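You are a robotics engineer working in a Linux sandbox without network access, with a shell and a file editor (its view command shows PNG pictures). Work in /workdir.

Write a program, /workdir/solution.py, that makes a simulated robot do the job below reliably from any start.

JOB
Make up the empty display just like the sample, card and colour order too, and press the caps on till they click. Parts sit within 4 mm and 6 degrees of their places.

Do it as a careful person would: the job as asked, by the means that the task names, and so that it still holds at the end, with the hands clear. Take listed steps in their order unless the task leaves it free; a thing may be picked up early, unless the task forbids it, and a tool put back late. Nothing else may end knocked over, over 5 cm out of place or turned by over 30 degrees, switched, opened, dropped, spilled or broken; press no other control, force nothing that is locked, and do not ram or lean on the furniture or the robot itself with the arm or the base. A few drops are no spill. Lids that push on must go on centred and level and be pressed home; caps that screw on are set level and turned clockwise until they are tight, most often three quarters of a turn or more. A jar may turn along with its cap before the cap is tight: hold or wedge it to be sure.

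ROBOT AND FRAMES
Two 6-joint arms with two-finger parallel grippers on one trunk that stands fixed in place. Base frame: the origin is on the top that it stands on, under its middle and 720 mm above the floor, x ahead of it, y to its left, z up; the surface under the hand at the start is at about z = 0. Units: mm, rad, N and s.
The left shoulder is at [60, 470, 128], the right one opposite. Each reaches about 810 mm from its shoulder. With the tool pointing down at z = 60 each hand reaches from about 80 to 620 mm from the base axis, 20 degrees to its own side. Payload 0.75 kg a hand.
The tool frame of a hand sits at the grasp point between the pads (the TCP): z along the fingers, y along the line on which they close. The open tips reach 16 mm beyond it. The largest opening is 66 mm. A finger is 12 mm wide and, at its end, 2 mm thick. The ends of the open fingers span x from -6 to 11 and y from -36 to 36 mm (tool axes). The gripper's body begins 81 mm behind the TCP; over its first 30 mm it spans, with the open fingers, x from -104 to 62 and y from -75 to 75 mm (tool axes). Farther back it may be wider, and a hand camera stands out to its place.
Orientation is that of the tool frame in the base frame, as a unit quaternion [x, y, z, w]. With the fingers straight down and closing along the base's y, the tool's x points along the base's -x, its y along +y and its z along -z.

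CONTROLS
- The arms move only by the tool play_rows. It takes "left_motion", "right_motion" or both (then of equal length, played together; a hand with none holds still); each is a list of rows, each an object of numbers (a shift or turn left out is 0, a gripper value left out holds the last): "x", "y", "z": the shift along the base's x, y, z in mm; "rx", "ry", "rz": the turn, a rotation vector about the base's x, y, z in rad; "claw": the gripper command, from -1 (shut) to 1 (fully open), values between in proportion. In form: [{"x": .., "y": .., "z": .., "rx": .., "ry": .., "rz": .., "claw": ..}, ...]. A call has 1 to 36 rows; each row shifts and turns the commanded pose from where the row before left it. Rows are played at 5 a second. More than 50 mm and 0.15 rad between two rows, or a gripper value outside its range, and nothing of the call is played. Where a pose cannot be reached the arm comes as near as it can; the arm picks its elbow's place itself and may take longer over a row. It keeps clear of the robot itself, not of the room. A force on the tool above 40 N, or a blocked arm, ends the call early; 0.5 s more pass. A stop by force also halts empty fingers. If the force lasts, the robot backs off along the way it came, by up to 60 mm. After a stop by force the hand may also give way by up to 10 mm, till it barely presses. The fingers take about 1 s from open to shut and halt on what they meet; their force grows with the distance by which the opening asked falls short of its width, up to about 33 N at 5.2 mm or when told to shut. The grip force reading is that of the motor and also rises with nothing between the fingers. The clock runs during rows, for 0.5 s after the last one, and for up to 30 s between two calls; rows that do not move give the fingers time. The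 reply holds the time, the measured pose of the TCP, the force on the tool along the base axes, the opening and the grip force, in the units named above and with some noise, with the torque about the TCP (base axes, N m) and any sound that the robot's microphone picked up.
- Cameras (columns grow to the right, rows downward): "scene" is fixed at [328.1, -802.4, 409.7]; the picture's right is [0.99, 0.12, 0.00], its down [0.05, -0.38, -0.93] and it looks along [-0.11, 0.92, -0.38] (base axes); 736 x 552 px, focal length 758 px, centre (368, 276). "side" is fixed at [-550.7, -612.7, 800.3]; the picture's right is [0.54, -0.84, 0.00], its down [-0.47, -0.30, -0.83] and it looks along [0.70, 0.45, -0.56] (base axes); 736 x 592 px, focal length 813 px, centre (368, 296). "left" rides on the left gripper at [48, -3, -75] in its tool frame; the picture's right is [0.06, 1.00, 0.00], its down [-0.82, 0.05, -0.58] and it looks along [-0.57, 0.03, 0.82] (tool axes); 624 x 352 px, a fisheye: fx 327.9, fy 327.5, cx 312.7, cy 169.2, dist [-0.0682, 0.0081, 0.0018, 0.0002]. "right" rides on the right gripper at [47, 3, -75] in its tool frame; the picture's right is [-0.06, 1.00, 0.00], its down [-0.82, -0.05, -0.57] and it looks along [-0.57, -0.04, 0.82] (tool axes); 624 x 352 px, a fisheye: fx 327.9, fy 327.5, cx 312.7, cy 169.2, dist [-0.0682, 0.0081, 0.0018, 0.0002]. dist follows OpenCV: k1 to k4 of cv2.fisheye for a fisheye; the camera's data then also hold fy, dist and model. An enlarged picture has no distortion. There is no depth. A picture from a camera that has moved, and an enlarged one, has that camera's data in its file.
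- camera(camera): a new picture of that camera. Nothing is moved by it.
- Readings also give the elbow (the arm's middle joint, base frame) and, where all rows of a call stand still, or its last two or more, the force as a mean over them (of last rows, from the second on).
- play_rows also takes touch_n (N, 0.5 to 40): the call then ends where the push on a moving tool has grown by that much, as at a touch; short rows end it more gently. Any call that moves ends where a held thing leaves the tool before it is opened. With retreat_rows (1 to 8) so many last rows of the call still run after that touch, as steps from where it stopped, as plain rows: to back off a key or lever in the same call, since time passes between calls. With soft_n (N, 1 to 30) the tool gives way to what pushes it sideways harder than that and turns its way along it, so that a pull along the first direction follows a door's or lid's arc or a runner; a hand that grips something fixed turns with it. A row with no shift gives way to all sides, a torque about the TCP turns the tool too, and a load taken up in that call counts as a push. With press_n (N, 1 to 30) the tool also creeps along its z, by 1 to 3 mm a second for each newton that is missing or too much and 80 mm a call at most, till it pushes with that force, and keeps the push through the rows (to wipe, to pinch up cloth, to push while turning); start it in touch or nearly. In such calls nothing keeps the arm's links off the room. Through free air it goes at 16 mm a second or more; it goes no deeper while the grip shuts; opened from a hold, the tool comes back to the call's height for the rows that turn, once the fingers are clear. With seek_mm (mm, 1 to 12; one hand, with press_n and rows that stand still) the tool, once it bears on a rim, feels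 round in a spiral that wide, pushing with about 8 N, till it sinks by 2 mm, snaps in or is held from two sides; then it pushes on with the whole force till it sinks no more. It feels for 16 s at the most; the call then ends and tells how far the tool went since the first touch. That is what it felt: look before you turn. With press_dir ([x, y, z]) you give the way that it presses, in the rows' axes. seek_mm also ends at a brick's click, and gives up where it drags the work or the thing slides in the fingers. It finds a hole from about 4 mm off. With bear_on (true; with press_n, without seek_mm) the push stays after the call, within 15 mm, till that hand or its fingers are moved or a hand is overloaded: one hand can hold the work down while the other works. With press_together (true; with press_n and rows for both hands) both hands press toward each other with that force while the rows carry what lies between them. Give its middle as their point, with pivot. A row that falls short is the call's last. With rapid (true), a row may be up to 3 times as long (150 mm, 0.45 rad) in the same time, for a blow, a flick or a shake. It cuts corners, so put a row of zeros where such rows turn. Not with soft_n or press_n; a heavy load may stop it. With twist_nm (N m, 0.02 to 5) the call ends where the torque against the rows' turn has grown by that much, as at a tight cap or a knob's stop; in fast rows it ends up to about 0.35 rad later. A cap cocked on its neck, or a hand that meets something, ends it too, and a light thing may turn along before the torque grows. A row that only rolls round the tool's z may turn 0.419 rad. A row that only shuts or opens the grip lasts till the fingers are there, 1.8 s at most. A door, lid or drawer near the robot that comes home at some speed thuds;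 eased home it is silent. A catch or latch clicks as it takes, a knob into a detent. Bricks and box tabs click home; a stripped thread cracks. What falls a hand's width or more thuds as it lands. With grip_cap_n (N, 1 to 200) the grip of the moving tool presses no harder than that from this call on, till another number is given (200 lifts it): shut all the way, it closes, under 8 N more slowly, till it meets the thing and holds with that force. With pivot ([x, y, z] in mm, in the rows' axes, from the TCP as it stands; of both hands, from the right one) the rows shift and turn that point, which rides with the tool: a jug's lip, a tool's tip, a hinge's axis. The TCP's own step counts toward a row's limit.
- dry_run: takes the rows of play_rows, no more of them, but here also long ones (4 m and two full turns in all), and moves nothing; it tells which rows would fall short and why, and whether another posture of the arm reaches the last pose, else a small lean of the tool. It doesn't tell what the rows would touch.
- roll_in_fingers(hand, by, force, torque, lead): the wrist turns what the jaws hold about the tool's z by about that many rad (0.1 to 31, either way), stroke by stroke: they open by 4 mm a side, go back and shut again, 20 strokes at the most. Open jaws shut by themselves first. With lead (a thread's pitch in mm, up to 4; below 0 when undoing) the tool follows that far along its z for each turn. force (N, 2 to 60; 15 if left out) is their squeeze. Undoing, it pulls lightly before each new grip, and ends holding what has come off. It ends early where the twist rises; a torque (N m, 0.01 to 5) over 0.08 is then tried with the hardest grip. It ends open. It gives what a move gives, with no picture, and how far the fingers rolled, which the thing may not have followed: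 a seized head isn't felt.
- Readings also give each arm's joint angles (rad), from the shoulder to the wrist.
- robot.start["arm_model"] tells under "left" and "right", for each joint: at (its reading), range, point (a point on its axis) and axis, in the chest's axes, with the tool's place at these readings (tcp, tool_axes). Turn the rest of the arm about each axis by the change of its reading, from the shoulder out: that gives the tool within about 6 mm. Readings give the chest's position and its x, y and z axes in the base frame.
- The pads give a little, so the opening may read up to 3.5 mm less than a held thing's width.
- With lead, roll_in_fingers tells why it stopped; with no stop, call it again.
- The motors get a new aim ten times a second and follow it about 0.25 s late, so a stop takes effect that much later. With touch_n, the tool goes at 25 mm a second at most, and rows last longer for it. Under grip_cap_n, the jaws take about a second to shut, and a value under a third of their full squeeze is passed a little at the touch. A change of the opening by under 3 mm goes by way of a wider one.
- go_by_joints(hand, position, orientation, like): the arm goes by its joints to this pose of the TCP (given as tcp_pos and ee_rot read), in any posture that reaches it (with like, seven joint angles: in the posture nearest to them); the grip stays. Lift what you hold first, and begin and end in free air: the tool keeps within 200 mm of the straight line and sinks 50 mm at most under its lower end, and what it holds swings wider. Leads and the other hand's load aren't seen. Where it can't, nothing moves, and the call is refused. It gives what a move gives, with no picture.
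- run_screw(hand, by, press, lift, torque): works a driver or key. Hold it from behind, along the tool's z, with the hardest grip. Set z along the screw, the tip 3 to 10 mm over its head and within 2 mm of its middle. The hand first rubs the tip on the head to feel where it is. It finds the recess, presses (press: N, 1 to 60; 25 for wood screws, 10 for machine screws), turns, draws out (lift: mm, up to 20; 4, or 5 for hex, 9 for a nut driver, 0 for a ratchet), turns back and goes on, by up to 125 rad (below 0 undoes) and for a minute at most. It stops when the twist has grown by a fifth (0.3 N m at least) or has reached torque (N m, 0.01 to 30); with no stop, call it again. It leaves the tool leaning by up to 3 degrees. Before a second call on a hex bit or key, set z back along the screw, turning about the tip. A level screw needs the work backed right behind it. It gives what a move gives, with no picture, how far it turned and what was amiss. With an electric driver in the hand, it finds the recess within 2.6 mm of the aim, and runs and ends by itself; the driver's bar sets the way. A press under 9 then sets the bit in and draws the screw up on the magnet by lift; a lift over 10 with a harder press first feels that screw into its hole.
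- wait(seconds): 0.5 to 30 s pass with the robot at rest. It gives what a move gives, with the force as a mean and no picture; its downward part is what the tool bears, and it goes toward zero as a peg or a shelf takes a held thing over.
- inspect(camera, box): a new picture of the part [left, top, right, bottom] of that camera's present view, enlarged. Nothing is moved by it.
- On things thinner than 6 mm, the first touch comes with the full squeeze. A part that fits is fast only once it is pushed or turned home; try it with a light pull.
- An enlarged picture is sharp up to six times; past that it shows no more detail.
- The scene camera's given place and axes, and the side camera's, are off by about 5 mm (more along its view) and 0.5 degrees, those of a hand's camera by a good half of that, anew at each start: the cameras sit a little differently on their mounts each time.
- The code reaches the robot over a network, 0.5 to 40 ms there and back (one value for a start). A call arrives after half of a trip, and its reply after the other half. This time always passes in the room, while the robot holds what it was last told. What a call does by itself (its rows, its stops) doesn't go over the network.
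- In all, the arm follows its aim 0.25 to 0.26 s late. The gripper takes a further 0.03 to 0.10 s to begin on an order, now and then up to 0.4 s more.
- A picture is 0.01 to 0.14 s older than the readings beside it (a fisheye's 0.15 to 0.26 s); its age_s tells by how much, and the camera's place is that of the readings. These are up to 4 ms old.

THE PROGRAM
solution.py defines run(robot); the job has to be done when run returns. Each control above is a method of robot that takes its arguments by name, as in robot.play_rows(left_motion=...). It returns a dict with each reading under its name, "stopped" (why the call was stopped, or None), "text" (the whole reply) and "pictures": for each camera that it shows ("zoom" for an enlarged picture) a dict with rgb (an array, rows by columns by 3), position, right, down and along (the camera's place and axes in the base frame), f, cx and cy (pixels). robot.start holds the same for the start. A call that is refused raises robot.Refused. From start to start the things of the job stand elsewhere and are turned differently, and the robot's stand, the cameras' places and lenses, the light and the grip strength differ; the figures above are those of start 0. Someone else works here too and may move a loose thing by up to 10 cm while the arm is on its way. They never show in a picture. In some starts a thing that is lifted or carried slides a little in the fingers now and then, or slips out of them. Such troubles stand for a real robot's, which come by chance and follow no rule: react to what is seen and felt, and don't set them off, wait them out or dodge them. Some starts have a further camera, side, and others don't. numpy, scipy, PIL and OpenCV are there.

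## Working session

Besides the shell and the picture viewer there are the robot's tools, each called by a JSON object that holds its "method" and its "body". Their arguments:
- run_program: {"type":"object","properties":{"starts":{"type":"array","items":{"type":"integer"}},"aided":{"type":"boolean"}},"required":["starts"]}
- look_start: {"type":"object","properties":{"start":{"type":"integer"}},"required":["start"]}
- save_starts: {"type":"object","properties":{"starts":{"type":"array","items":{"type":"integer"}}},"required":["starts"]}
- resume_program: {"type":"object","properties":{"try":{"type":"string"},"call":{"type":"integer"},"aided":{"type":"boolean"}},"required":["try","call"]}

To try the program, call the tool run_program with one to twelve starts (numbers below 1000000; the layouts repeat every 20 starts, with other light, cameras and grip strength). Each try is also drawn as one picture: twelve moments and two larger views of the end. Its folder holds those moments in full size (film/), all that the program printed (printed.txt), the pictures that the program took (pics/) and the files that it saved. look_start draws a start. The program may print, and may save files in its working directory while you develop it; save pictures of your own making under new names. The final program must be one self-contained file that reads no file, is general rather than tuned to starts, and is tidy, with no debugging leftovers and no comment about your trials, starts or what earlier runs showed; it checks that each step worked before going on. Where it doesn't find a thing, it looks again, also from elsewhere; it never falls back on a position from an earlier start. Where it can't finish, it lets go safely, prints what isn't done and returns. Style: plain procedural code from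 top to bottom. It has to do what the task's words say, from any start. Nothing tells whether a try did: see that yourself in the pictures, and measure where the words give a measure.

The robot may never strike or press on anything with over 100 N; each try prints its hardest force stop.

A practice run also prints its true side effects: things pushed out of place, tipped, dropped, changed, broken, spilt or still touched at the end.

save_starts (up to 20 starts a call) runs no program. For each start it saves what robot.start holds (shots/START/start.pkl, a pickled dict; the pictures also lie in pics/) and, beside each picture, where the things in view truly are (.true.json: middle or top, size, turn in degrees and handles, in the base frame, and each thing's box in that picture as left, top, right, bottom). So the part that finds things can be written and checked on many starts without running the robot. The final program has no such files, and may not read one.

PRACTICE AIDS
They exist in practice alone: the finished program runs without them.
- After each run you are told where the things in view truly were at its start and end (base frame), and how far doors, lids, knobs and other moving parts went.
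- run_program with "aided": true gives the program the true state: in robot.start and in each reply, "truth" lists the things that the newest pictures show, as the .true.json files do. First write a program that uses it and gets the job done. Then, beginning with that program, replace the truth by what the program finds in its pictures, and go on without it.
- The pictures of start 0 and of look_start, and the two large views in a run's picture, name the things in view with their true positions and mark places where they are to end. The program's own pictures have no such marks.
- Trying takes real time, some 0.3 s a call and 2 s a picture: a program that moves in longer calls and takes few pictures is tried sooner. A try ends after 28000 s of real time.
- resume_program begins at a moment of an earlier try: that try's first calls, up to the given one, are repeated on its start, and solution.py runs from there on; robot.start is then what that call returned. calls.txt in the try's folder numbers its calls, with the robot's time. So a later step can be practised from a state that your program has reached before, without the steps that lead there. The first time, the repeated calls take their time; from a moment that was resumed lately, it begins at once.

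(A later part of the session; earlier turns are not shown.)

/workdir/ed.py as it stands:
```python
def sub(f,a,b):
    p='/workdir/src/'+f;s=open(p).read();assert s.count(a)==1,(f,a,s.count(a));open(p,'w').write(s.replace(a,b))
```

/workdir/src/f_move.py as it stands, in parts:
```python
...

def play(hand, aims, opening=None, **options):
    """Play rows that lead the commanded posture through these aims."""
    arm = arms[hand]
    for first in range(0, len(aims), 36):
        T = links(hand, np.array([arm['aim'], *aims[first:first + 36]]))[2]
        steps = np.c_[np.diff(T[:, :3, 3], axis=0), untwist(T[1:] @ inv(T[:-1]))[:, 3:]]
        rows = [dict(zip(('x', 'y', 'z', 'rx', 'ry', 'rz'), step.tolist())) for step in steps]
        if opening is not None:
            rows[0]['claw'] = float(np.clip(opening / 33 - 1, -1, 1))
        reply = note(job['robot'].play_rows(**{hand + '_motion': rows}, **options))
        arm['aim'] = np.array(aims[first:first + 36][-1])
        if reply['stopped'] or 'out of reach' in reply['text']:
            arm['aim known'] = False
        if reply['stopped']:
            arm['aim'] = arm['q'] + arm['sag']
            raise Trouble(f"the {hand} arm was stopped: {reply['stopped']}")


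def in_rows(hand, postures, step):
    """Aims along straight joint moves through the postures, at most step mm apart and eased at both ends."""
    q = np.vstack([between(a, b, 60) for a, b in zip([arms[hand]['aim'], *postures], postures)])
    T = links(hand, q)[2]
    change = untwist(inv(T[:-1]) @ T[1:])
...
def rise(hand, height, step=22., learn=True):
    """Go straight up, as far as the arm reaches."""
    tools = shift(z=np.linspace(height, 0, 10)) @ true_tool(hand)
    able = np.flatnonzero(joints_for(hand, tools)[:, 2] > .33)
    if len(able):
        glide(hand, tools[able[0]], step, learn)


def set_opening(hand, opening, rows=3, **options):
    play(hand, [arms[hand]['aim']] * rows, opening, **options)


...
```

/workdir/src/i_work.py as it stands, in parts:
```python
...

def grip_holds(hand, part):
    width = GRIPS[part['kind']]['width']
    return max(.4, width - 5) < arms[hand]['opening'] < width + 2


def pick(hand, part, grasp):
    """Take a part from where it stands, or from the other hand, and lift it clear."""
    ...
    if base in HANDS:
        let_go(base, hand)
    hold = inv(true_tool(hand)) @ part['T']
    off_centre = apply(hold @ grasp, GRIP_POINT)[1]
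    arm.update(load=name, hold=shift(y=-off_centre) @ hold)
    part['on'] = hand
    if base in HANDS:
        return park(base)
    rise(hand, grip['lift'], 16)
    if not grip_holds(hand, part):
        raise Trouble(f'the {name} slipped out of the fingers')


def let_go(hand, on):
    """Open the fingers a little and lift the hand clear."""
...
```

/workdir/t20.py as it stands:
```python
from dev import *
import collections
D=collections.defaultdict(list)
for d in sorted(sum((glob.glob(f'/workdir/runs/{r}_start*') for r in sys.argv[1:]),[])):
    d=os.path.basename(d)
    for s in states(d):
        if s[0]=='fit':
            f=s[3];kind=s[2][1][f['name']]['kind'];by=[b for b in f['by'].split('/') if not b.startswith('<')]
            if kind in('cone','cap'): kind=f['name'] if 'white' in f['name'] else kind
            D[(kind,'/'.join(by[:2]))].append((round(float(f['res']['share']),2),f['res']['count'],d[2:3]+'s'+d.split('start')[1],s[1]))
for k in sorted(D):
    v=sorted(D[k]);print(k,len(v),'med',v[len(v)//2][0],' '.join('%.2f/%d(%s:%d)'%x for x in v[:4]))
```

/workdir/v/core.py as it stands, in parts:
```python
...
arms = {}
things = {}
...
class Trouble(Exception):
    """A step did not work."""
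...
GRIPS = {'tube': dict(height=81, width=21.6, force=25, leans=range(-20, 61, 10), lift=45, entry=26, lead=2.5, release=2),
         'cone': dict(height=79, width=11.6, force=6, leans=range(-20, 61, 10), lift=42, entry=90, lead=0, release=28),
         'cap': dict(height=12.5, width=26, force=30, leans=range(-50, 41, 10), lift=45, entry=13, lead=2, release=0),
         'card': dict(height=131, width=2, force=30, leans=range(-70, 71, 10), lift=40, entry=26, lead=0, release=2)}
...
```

```bash
cd /workdir && cat src/j_recover.py src/y_run.py src/z_dev.py; cat dev.py ed.py; cat exp/e4.py
```

```text
# ---------------------------------------------------------------- putting trouble right

def withdraw(hand):
    """Take a hand out of the way; it keeps a loose part that it still holds."""
    arm, part = arms[hand], things.get(arms[hand]['load'])
    if part and part['clicked']:
        let_go(hand, part['seat'][0])
    elif part and not grip_holds(hand, part):
        arm['load'] = part['on'] = None
        del things[part['name']]
    if not arm['load'] and arm['opening'] < 24:
        set_opening(hand, arm['opening'] + 10)
    if true_tool(hand)[2, 3] < 200:
        rise(hand, 60, learn=False)
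    park(hand)


def take_stock(views):
    """Check that the things on the table stand where they stood, and search for those that do not."""
    standing = [thing for thing in things.values() if thing['kind'] in FOOTPRINTS and thing['kind'] != 'sample' and not thing['on']]
    moved = [thing for thing in standing if not measure_standing(thing['name'], best_views(views, thing['T'], thing['name']))]
    families = [{name: things.pop(name) for name in family(thing['name'])} for thing in moved]
    for thing, members in zip(moved, families):
        x, y = thing['T'][:2, 3]
        reach = 130 + FOOTPRINTS[thing['kind']][1] / 2
        found = find(thing['name'], thing['kind'], views, (x - reach, x + reach, y - reach, y + reach), look=thing['colour'])
        log('MOVED', thing['name'], found and (found['share'], found['T'][:3, 3] - thing['T'][:3, 3])) #DEV
        if found or thing['kind'] != 'cap':
            things.update(members)
        if found:
            period = FOOTPRINTS[thing['kind']][3]
            place_thing(thing['name'], found['T'] @ turn('z', -period * np.round(yaw_of(inv(thing['T']) @ found['T']) / period)))


def is_at(part, base, place):
    """Look from close by whether a part stands at this place in or on a base."""
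    things[part['name']] = part
    part.update(T=things[base]['T'] @ place, on=base)
    X = apply(part['T'], thing_balls(part)[:, :3])
    hand = min((hand for hand in HANDS if not arms[hand]['load']), key=lambda hand: np.linalg.norm(X[0] - shoulder(hand)))
    watch(hand, X, part['name'])
    view = look_at(hand, X.mean(0), 240)
    park(hand)
    measure_standing(root_of(base), [view])
    return measure(part['name'], [view], LET_GO[part['kind']], least=.45)


def locate(part, views):
    """Find a part that is in no hand: at its seat, where it came from, or on the table."""
    if is_at(part, *part['seat']):
        part['done'] = sits(part)
    elif not (part['home'] and is_at(part, *part['home'])):
        del things[part['name']]
        found = part['kind'] == 'cap' and find(part['name'], 'cap', views, look=part['colour'])
        log('LOST', part['name'], found and (found['share'], found['T'][:3, 3])) #DEV
        if found:
            part.update(T=found['T'], on=None)
            things[part['name']] = part


def recover(part):
    """After trouble with a part: clear the hands away, look at everything again and find the part."""
    for hand in sorted(HANDS, key=lambda hand: -true_tool(hand)[2, 3]):
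        withdraw(hand)
    views = survey_views()
    take_stock(views)
    if part['on'] not in HANDS:
        locate(part, views)


# ---------------------------------------------------------------- the job

def list_parts():
    """The parts in the order in which they go in, each with its seat and the parts that must be in before it."""
    parts = []

    def add(name, kind, seat, after=(), colour=None):
        part = things.get(name) or new_thing(name, kind, None, colour=colour)
        home = part['on'] and (part['on'], inv(things[part['on']]['T']) @ part['T'])
        part.update(seat=seat, home=home, after=after, done=False, clicked=False)
        parts.append(part)
        return part

    tubes = [add(f'tube {k + 1}', 'tube', ('block', shift(*at, 8))) for k, at in enumerate(HOLES)]
    cones = [add(f'{colour} cone', 'cone', (tube['name'], shift(z=4)), [tube], colour) for tube, colour in zip(tubes, job['order'])]
    for tube, cone in zip(tubes, cones):
        add(f"{cone['colour']} cap", 'cap', (tube['name'], shift(z=81)), [tube, cone], cone['colour'])
    add('card', 'card', ('block', flat(0, SLOT_Y, job['card turn'], 8)))
    return parts


def work_on(part):
    """Bring a part to its seat, looking again after each trouble; one that will not go in is set down."""
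    failures = (Trouble, job['robot'].Refused)
    for _ in range(8):
        try:
            bring(part)
        except failures as trouble:
            print(f'Looking again: {trouble}.')
            log('TROUBLE', trouble) #DEV
            with suppress(*failures):
                recover(part)
        if part['done']:
            return
    if part['on'] in HANDS:
        with suppress(*failures):
            set_down(part['on'], part, anew=False)


def run(robot):
    for store in (arms, things, job):
        store.clear()
    job.update(robot=robot, surveys=0)
    start_arms(robot.start)
    try:
        survey()
    except (Trouble, robot.Refused) as trouble:
        print(f'Nothing is done: {trouble}.')
        return
    parts = list_parts()
    for part in parts:
        if all(earlier['done'] for earlier in part['after']):
            work_on(part)
    for hand in HANDS:
        with suppress(Trouble, robot.Refused):
            withdraw(hand)
    missing = [part['name'] for part in parts if not part['done']]
    print(f"Not in place: {', '.join(missing)}." if missing else 'The display is made up.')


# ---------------------------------------------------------------- development harness
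import pickle, time as _time, os as _os, traceback as _tb
RESUME = None
_log = open('log.txt', 'w')
_state = dict(n=0, t=0., shown=0)
np.set_printoptions(precision=2, suppress=True, linewidth=200)
def _fmt(a):
    if isinstance(a, (float, np.floating)): return '%.2f' % a
    if isinstance(a, (tuple, list)): return '(' + ' '.join(_fmt(b) for b in a) + ')'
    return str(a).replace('\n', '')
def log(*a):
    print('[%d %.0fs]' % (_state['n'], _state['t']), *map(_fmt, a), file=_log, flush=True)
def SHOW(view, thing, T, tag=''):
    im = np.clip(view['img'], 0, 255).astype(np.uint8)
    for th, P in (zip(thing, T) if isinstance(thing, list) else [(thing, T)]):
        E = edges(view, th, P, 7)
        for u in in_picture(view, P, E)[0] if len(E) else []:
            cv2.circle(im, tuple(np.round((u - .5) * 16).astype(int).tolist()), 16, (0, 255, 255), -1, cv2.LINE_AA, 4)
    _os.makedirs('dbg', exist_ok=True); _state['shown'] += 1
    name = '%04d_%03d_%s' % (_state['n'], _state['shown'], (tag or (thing[0] if isinstance(thing, list) else thing)['name']).replace(' ', ''))
    cv2.putText(im, name, (5, 18), 0, .6, (255, 255, 0), 2)
    cv2.imwrite('dbg/%s.jpg' % name, im[..., ::-1], [1, 90])
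_states = open('states.pkl', 'wb')
def _snap(): return arms, {n: {k: v for k, v in t.items() if k != 'shapes'} for n, t in things.items()}, {k: v for k, v in job.items() if k != 'robot'}
_make_view, _fit = make_view, fit
def make_view(hand, picture): return dict(_make_view(hand, picture), n=_state['n'])
def fit(thing, views, spread, frame=None, start=None):
    r = _fit(thing, views, spread, frame, start)
    if 'seat' in things.get('card', {}) and thing['name'] in things and len(views) < 3:
        import sys
        pickle.dump(('fit', _state['n'], _snap(), dict(name=thing['name'], views=[{k: x for k, x in v.items() if k not in ('img', 'gradients')} for v in views],
                    spread=spread, frame=frame, start=start, res=r, by='/'.join(sys._getframe(k).f_code.co_name for k in (1, 2, 3)))), _states)
    return r
class _Logged:
    def __init__(s, robot):
        s.robot, s.start, s.f = robot, robot.start, open('replies.pkl', 'wb'); s.Refused = robot.Refused; s.upto = 0
        if RESUME and type(robot).__name__ != 'Replay':
            s.old, s.upto = open('/workdir/runs/%s/replies.pkl' % RESUME[0], 'rb'), RESUME[1]; s.start = pickle.load(s.old)
        pickle.dump(s.start, s.f)
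    def __getattr__(s, name):
        def call(**k):
            if _state['n'] < s.upto:
                n0, k0, r = pickle.load(s.old); assert n0 == name, ('resume diverged', _state['n'], n0, name)
            else: r = getattr(s.robot, name)(**k)
            pickle.dump(('state', _state['n'], _snap()), _states); _states.flush()
            _state['n'] += 1; _state['t'] = r.get('time', _state['t'])
            if type(s.robot).__name__ != 'Replay': pickle.dump((name, k, r), s.f); s.f.flush()
            if r.get('stopped'): log('STOPPED', r['stopped'])
            for l in r['text'].split('\n'):
                if not l.startswith(('time', 'left_', 'right_', 'chest')) and name != 'inspect' and l.strip() and 'joints allow' not in l: log('TEXT', l[:300])
            return r
        return call
_run = run
def run(robot):
    t = _time.time()
    try: _run(_Logged(robot))
    except Exception:
        log(_tb.format_exc()); print('CRASH', _tb.format_exc()[-400:])
    pickle.dump(('state', _state['n'], _snap()), _states); _states.flush()
    log('real', _time.time() - t, 'cpu', _time.process_time())
"offline helpers: K=load(); replay(K,'runs/NNN') re-runs the program on the logged replies"
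import glob,pickle,sys,os,types,numpy as np,cv2,time
sys.path.insert(0,'/workdir')
from mont import mont
def load():
    os.makedirs('/workdir/v/rp',exist_ok=True);os.chdir('/workdir/v/rp');os.system('rm -rf dbg')
    m=types.ModuleType('core');src=''.join(open(f).read() for f in sorted(glob.glob('/workdir/src/[a-z]_*.py')))
    open('/workdir/v/core.py','w').write(src);exec(compile(src,'/workdir/v/core.py','exec'),m.__dict__);return m
class End(BaseException): pass
class Replay:
    replay=1;Refused=KeyError
    def __init__(s,d,upto=10**9): s.f=open(f'/workdir/runs/{d}/replies.pkl','rb');s.start=pickle.load(s.f);s.n=0;s.upto=upto
    def __getattr__(s,name):
        def call(**k):
            if s.n>=s.upto: raise End
            try: n,kk,r=pickle.load(s.f)
            except EOFError: raise End
            s.n+=1
            if n!=name: print('replay diverged at',s.n,name,n);raise End
            return r
        return call
def replay(K,d,upto=10**9):
    try: K.run(Replay(d,upto))
    except End: pass
def replies(d):
    f=open(f'/workdir/runs/{d}/replies.pkl','rb');yield 'start',{},pickle.load(f)
    while True:
        try: yield pickle.load(f)
        except EOFError: return
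def states(d):
    f=open(f'/workdir/runs/{d}/states.pkl','rb')
    while True:
        try: yield pickle.load(f)
        except EOFError: return
def restore(K,snap):
    for store,new in zip((K.arms,K.things,K.job),snap): store.clear();store.update(new)
    for t in K.things.values(): t['shapes']=K.shapes_of(t['kind'],t['colour'])
def state_at(K,d,n):
    "restore the program's state as it was after n calls"
    restore(K,[s for s in states(d) if s[0]=='state' and s[1]==n][0][2])
def fits(K,d,want=lambda n,s:True):
    "yields (n, fit inputs) with the state restored"
    R=list(replies(d))
    for s in states(d):
        if s[0]=='fit' and want(s[1],s[3]):
            restore(K,s[2]);K._state['n']=s[1]
            for v in s[3]['views']: v.update(img=R[v['n']][2]['pictures']['zoom']['rgb'].astype(np.float32),gradients={})
            yield s[1],s[3]
def sub(f,a,b):
    p='/workdir/src/'+f;s=open(p).read();assert s.count(a)==1,(f,a,s.count(a));open(p,'w').write(s.replace(a,b))

def drop(name, h, a, k, lean=None):
    part = things[name]
    GRIPS[part['kind']]['leans'] = [lean] if lean else [0, 10, 20, 30, 40]
    hand, (c, g) = min(((h_, pick_costs(h_, part, holds_of(part)[1], part['T'])) for h_ in HANDS), key=lambda o: o[1][0].min())
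    if not np.isfinite(c.min()): return log('SKIP', name)
    grasp = g[c.argmin()]
    pick(hand, part, grasp)
    opts = []
    for spot in free_spots(part)[k:k + 40:2]:
        for yaw in np.arange(0, 6.2, .785):
            T = spot @ shift(z=h) @ turn('z', yaw) @ turn('y', a)
            c, g = pick_costs(hand, part, arms[hand]['hold'][None], T)
            opts.append((c[0] + .02 * len(opts) / 8, T @ g[0]))
    c, tool = min(opts, key=lambda o: o[0])
    travel(hand, joints_for(hand, tool), first=True)
    log('DROP', name, h, a, c, part['T'][:3, 3])
    arms[hand]['load'] = part['on'] = None
    set_opening(hand, 50, 6)
    ghost = flat(*part['T'][:2, 3], 0.)
    del things[name]
    things['ghost ' + name] = dict(name='ghost ' + name, kind='holder', shapes=[box(70, 70, -1, 0.1, None)], T=ghost, on=None, colour=None)
    park(hand)

def _run(robot):
    job.update(robot=robot, surveys=0)
    start_arms(robot.start)
    survey()
    list_parts()
    for args in (('tube 1', 60, 0, 0), ('tube 2', 120, .15, 0), ('white cone', 100, 0, 0), ('brown cone', 100, 0, 0), ('green cap', 200, 0.1, 0),
                 ('pink cap', 25, 1.57, 0, 40), ('brown cap', 110, 2.5, 0, 40), ('card', 100, 0, 0)):
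        try: drop(*args)
        except Trouble as t:
            log('TROUBLE', t)
            for h in HANDS: arms[h]['load'] = None; set_opening(h, 60); withdraw(h)
    for n in [n for n in things if n.startswith('ghost')]: del things[n]
    log('SURVEY')
    views = survey_views()
    pickle.dump((_snap(), [{k: v for k, v in view.items() if k != 'gradients'} for view in views]), open('views.pkl', 'wb'))
```

```bash
cd /workdir && grep -E "TROUBLE|BLOCKED|MOVED|LOST|STOPPED" runs/01[78]_start*/log.txt | cut -c1-170; python3 t20.py 017 018 2>&1 | tail -30; ls runs/018_start18; cat runs/018_start18/printed.txt
```

```text
runs/017_start1/log.txt:[378 653s] BLOCKED pink cap 0 0 0
runs/017_start1/log.txt:[516 875s] BLOCKED card 0 0 0
runs/017_start2/log.txt:[63 138s] BLOCKED tube 1 0 0 0
runs/017_start2/log.txt:[79 157s] BLOCKED tube 1 0 0.50 0.20
runs/017_start2/log.txt:[483 776s] BLOCKED card 0 0 0
runs/017_start2/log.txt:[495 790s] BLOCKED card 0 0.50 0.20
runs/017_start2/log.txt:[505 802s] BLOCKED card 0 -0.50 -0.20
runs/017_start2/log.txt:[512 811s] BLOCKED card 0.80 0 0.10
runs/017_start2/log.txt:[524 825s] BLOCKED card -0.80 0 -0.10
runs/017_start2/log.txt:[533 836s] BLOCKED card 0 1.30 0.20
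runs/017_start2/log.txt:[544 848s] BLOCKED card 0 -1.30 -0.20
runs/017_start2/log.txt:[553 859s] BLOCKED card 1.50 0 0
runs/017_start2/log.txt:[560 868s] BLOCKED card -1.50 0 0
runs/017_start2/log.txt:[561 869s] TROUBLE the card does not go in
runs/017_start3/log.txt:[68 144s] BLOCKED tube 1 0 0 0
runs/017_start3/log.txt:[95 180s] TROUBLE the tube 1 sticks on its way in
runs/017_start3/log.txt:[270 469s] BLOCKED tube 4 0 0 0
runs/017_start3/log.txt:[372 612s] TROUBLE the white cone does not sit in its place
runs/017_start4/log.txt:[166 300s] BLOCKED tube 4 0 0 0
runs/017_start4/log.txt:[457 758s] BLOCKED card 0 0 0
runs/017_start4/log.txt:[469 772s] BLOCKED card 0 0.50 0.20
runs/017_start5/log.txt:[166 281s] BLOCKED tube 4 0 0 0
runs/017_start8/log.txt:[63 141s] BLOCKED tube 1 0 0 0
runs/017_start8/log.txt:[112 217s] BLOCKED tube 2 0 0 0
runs/017_start8/log.txt:[477 782s] BLOCKED card 0 0 0
runs/017_start8/log.txt:[490 797s] BLOCKED card 0 0.50 0.20
runs/017_start8/log.txt:[501 810s] BLOCKED card 0 -0.50 -0.20
runs/017_start8/log.txt:[513 824s] BLOCKED card 0.80 0 0.10
runs/017_start8/log.txt:[524 836s] BLOCKED card -0.80 0 -0.10
runs/017_start8/log.txt:[535 850s] BLOCKED card 0 1.30 0.20
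runs/017_start8/log.txt:[546 862s] BLOCKED card 0 -1.30 -0.20
runs/017_start8/log.txt:[553 871s] BLOCKED card 1.50 0 0
runs/017_start8/log.txt:[561 880s] BLOCKED card -1.50 0 0
runs/017_start8/log.txt:[562 881s] TROUBLE the card does not go in
runs/017_start8/log.txt:[611 996s] BLOCKED card 0 0 0
runs/017_start8/log.txt:[623 1010s] BLOCKED card 0 0.50 0.20
runs/017_start8/log.txt:[634 1022s] BLOCKED card 0 -0.50 -0.20
runs/017_start8/log.txt:[642 1032s] BLOCKED card 0.80 0 0.10
runs/017_start8/log.txt:[649 1040s] BLOCKED card -0.80 0 -0.10
runs/017_start8/log.txt:[657 1050s] BLOCKED card 0 1.30 0.20
runs/017_start8/log.txt:[668 1062s] BLOCKED card 0 -1.30 -0.20
runs/017_start8/log.txt:[683 1080s] BLOCKED card 1.50 0 0
runs/018_start10/log.txt:[97 182s] BLOCKED tube 2 0 0 0
runs/018_start10/log.txt:[190 308s] TROUBLE the cone rack is not where it was
runs/018_start11/log.txt:[459 785s] BLOCKED card 0 0 0
runs/018_start11/log.txt:[472 799s] BLOCKED card 0 0.50 0.20
runs/018_start12/log.txt:[75 156s] TROUBLE the tube 1 sticks on its way in
runs/018_start13/log.txt:[70 148s] BLOCKED tube 1 0 0 0
runs/018_start13/log.txt:[467 812s] BLOCKED card 0 0 0
runs/018_start13/log.txt:[478 825s] BLOCKED card 0 0.50 0.20
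runs/018_start13/log.txt:[490 839s] BLOCKED card 0 -0.50 -0.20
runs/018_start14/log.txt:[142 255s] BLOCKED tube 3 0 0 0
runs/018_start14/log.txt:[280 460s] TROUBLE the white cone does not sit in its place
runs/018_start15/log.txt:[420 696s] BLOCKED green cap 0 0 0
runs/018_start17/log.txt:[63 136s] BLOCKED tube 1 0 0 0
runs/018_start17/log.txt:[106 199s] BLOCKED tube 2 0 0 0
runs/018_start17/log.txt:[118 213s] BLOCKED tube 2 0 0.50 0.20
runs/018_start17/log.txt:[132 231s] BLOCKED tube 2 0 -0.50 -0.20
runs/018_start17/log.txt:[148 250s] BLOCKED tube 2 0.80 0 0.10
runs/018_start17/log.txt:[197 324s] BLOCKED tube 3 0 0 0
runs/018_start17/log.txt:[210 340s] BLOCKED tube 3 0 0.50 0.20
runs/018_start17/log.txt:[566 875s] BLOCKED card 0 0 0
runs/018_start17/log.txt:[579 890s] BLOCKED card 0 0.50 0.20
runs/018_start17/log.txt:[590 903s] BLOCKED card 0 -0.50 -0.20
runs/018_start17/log.txt:[602 917s] BLOCKED card 0.80 0 0.10
runs/018_start17/log.txt:[614 931s] BLOCKED card -0.80 0 -0.10
runs/018_start18/log.txt:[104 205s] BLOCKED tube 2 0 0 0
runs/018_start18/log.txt:[191 326s] BLOCKED tube 4 0 0 0
runs/018_start18/log.txt:[352 588s] TROUBLE the pink cap is not where it was
runs/018_start18/log.txt:[389 666s] MOVED pink cap (0.74 [-52.02  48.23  -0.06])
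runs/018_start18/log.txt:[392 675s] LOST pink cap (0.74 [368.89   3.65  -0.08])
runs/018_start18/log.txt:[522 897s] BLOCKED card 0 0 0
runs/018_start19/log.txt:[76 159s] BLOCKED tube 1 0 0 0
runs/018_start9/log.txt:[106 199s] BLOCKED tube 2 0 0 0
runs/018_start9/log.txt:[181 311s] BLOCKED tube 4 0 0 0
runs/018_start9/log.txt:[190 323s] BLOCKED tube 4 0 0.50 0.20
runs/018_start9/log.txt:[198 333s] BLOCKED tube 4 0 -0.50 -0.20
runs/018_start9/log.txt:[207 345s] BLOCKED tube 4 0.80 0 0.10
runs/018_start9/log.txt:[218 359s] BLOCKED tube 4 -0.80 0 -0.10
runs/018_start9/log.txt:[231 376s] BLOCKED tube 4 0 1.30 0.20
runs/018_start9/log.txt:[239 386s] BLOCKED tube 4 0 -1.30 -0.20
runs/018_start9/log.txt:[250 400s] BLOCKED tube 4 1.50 0 0
runs/018_start9/log.txt:[258 410s] BLOCKED tube 4 -1.50 0 0
runs/018_start9/log.txt:[259 411s] TROUBLE the tube 4 does not go in
('block', 'fit/display_views') 1590 med 0.97 0.00/0(7s1:274) 0.00/40(7s5:473) 0.21/53(8s10:516) 0.32/68(8s18:539)
('block', 'fit/measure') 4 med 0.93 0.76/737(8s14:324) 0.85/683(7s3:413) 0.93/692(8s10:229) 0.98/531(8s18:392)
('cap', 'fit/measure') 182 med 0.65 0.00/111(8s18:352) 0.17/105(8s18:392) 0.38/154(8s11:327) 0.38/216(7s2:349)
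('cap', 'fit/measure_held') 152 med 0.61 0.10/153(8s10:356) 0.18/131(8s10:362) 0.22/136(8s11:311) 0.31/157(7s1:384)
('card', 'fit/measure') 60 med 0.93 0.47/124(8s12:506) 0.50/204(8s12:503) 0.61/105(7s2:457) 0.65/112(7s1:488)
('card', 'fit/measure_held') 96 med 0.95 0.71/203(8s18:519) 0.73/206(8s18:526) 0.74/167(7s2:548) 0.75/168(7s2:510)
('cone', 'fit/measure') 182 med 0.79 0.20/91(8s10:229) 0.36/98(7s1:228) 0.41/34(7s4:279) 0.47/36(8s11:171)
('cone', 'fit/measure_held') 61 med 0.8 0.53/188(7s3:428) 0.53/188(7s3:428) 0.56/101(7s1:209) 0.56/175(7s3:331)
('cone rack', 'fit/measure') 82 med 1.0 0.29/92(8s10:190) 0.66/197(8s14:326) 0.71/207(8s18:242) 0.74/138(7s1:228)
('holder', 'fit/measure') 20 med 1.0 0.81/63(7s0:435) 0.86/115(8s12:503) 0.90/84(7s5:452) 0.91/110(8s9:566)
('tube', 'fit/measure') 484 med 0.76 0.46/48(8s10:400) 0.52/134(8s14:211) 0.52/185(8s18:306) 0.52/309(8s17:168)
('tube', 'fit/measure_held') 235 med 0.61 0.15/427(8s19:60) 0.23/403(8s12:55) 0.23/471(8s12:232) 0.32/280(8s12:55)
('tube rack', 'fit/measure') 80 med 0.92 0.75/379(8s14:78) 0.77/475(8s14:113) 0.78/343(8s14:160) 0.79/417(8s18:42)
('white cap', 'fit/measure') 62 med 0.61 0.40/111(8s18:424) 0.40/119(8s18:427) 0.44/122(8s9:505) 0.44/168(7s1:451)
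('white cap', 'fit/measure_held') 62 med 0.51 0.18/155(8s12:447) 0.25/189(8s18:436) 0.26/131(8s19:423) 0.28/205(8s14:438)
('white cone', 'fit/measure') 62 med 0.87 0.20/161(8s14:280) 0.37/147(8s22:264) 0.38/169(7s3:372) 0.55/38(8s10:288)
('white cone', 'fit/measure_held') 22 med 0.76 0.19/242(8s14:268) 0.45/124(8s22:250) 0.54/173(8s14:268) 0.56/176(7s2:276)
calls.txt
dbg
film
film.png
log.txt
pics
printed.txt
replies.pkl
solution.py
states.pkl
Looking again: the pink cap is not where it was.
The display is made up.
```

```bash
cd /workdir && cp -r src src_020 && python3 - <<'E'
from ed import sub
sub('f_move.py', '''        if reply['stopped']:
            arm['aim'] = arm['q'] + arm['sag']
            raise Trouble(f"the {hand} arm was stopped: {reply['stopped']}")
''', '''        if reply['stopped']:
            arm['aim'] = arm['q'] + arm['sag']
        if arm['load'] and not grip_holds(hand, things[arm['load']]):
            part = things.pop(arm['load'])
            arm['load'] = part['on'] = None
            raise Trouble(f"the {part['name']} has slipped out of the fingers")
        if reply['stopped']:
            raise Trouble(f"the {hand} arm was stopped: {reply['stopped']}")
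''')
sub('i_work.py', '''def grip_holds(hand, part):
    width = GRIPS[part['kind']]['width']
    return max(.4, width - 5) < arms[hand]['opening'] < width + 2


''', '')
sub('f_move.py', '''def play(hand, aims''', '''def grip_holds(hand, part):
    width = GRIPS[part['kind']]['width']
    return max(.4, width - 5) < arms[hand]['opening'] < width + 2


def play(hand, aims''')
sub('i_work.py', '''    rise(hand, grip['lift'], 16)
    if not grip_holds(hand, part):
        raise Trouble(f'the {name} slipped out of the fingers')
''', '''    rise(hand, grip['lift'], 16)
''')
sub('j_recover.py', '''    arm, part = arms[hand], things.get(arms[hand]['load'])
    if part and part['clicked']:
        let_go(hand, part['seat'][0])
    elif part and not grip_holds(hand, part):
        arm['load'] = part['on'] = None
        del things[part['name']]
    if not''', '''    arm, part = arms[hand], things.get(arms[hand]['load'])
    if part and part['clicked']:
        let_go(hand, part['seat'][0])
    elif part:
        with suppress(Trouble):
            set_opening(hand, 0, 6)
    if not''')
E
python3 build.py
```

```text
1748 lines
```

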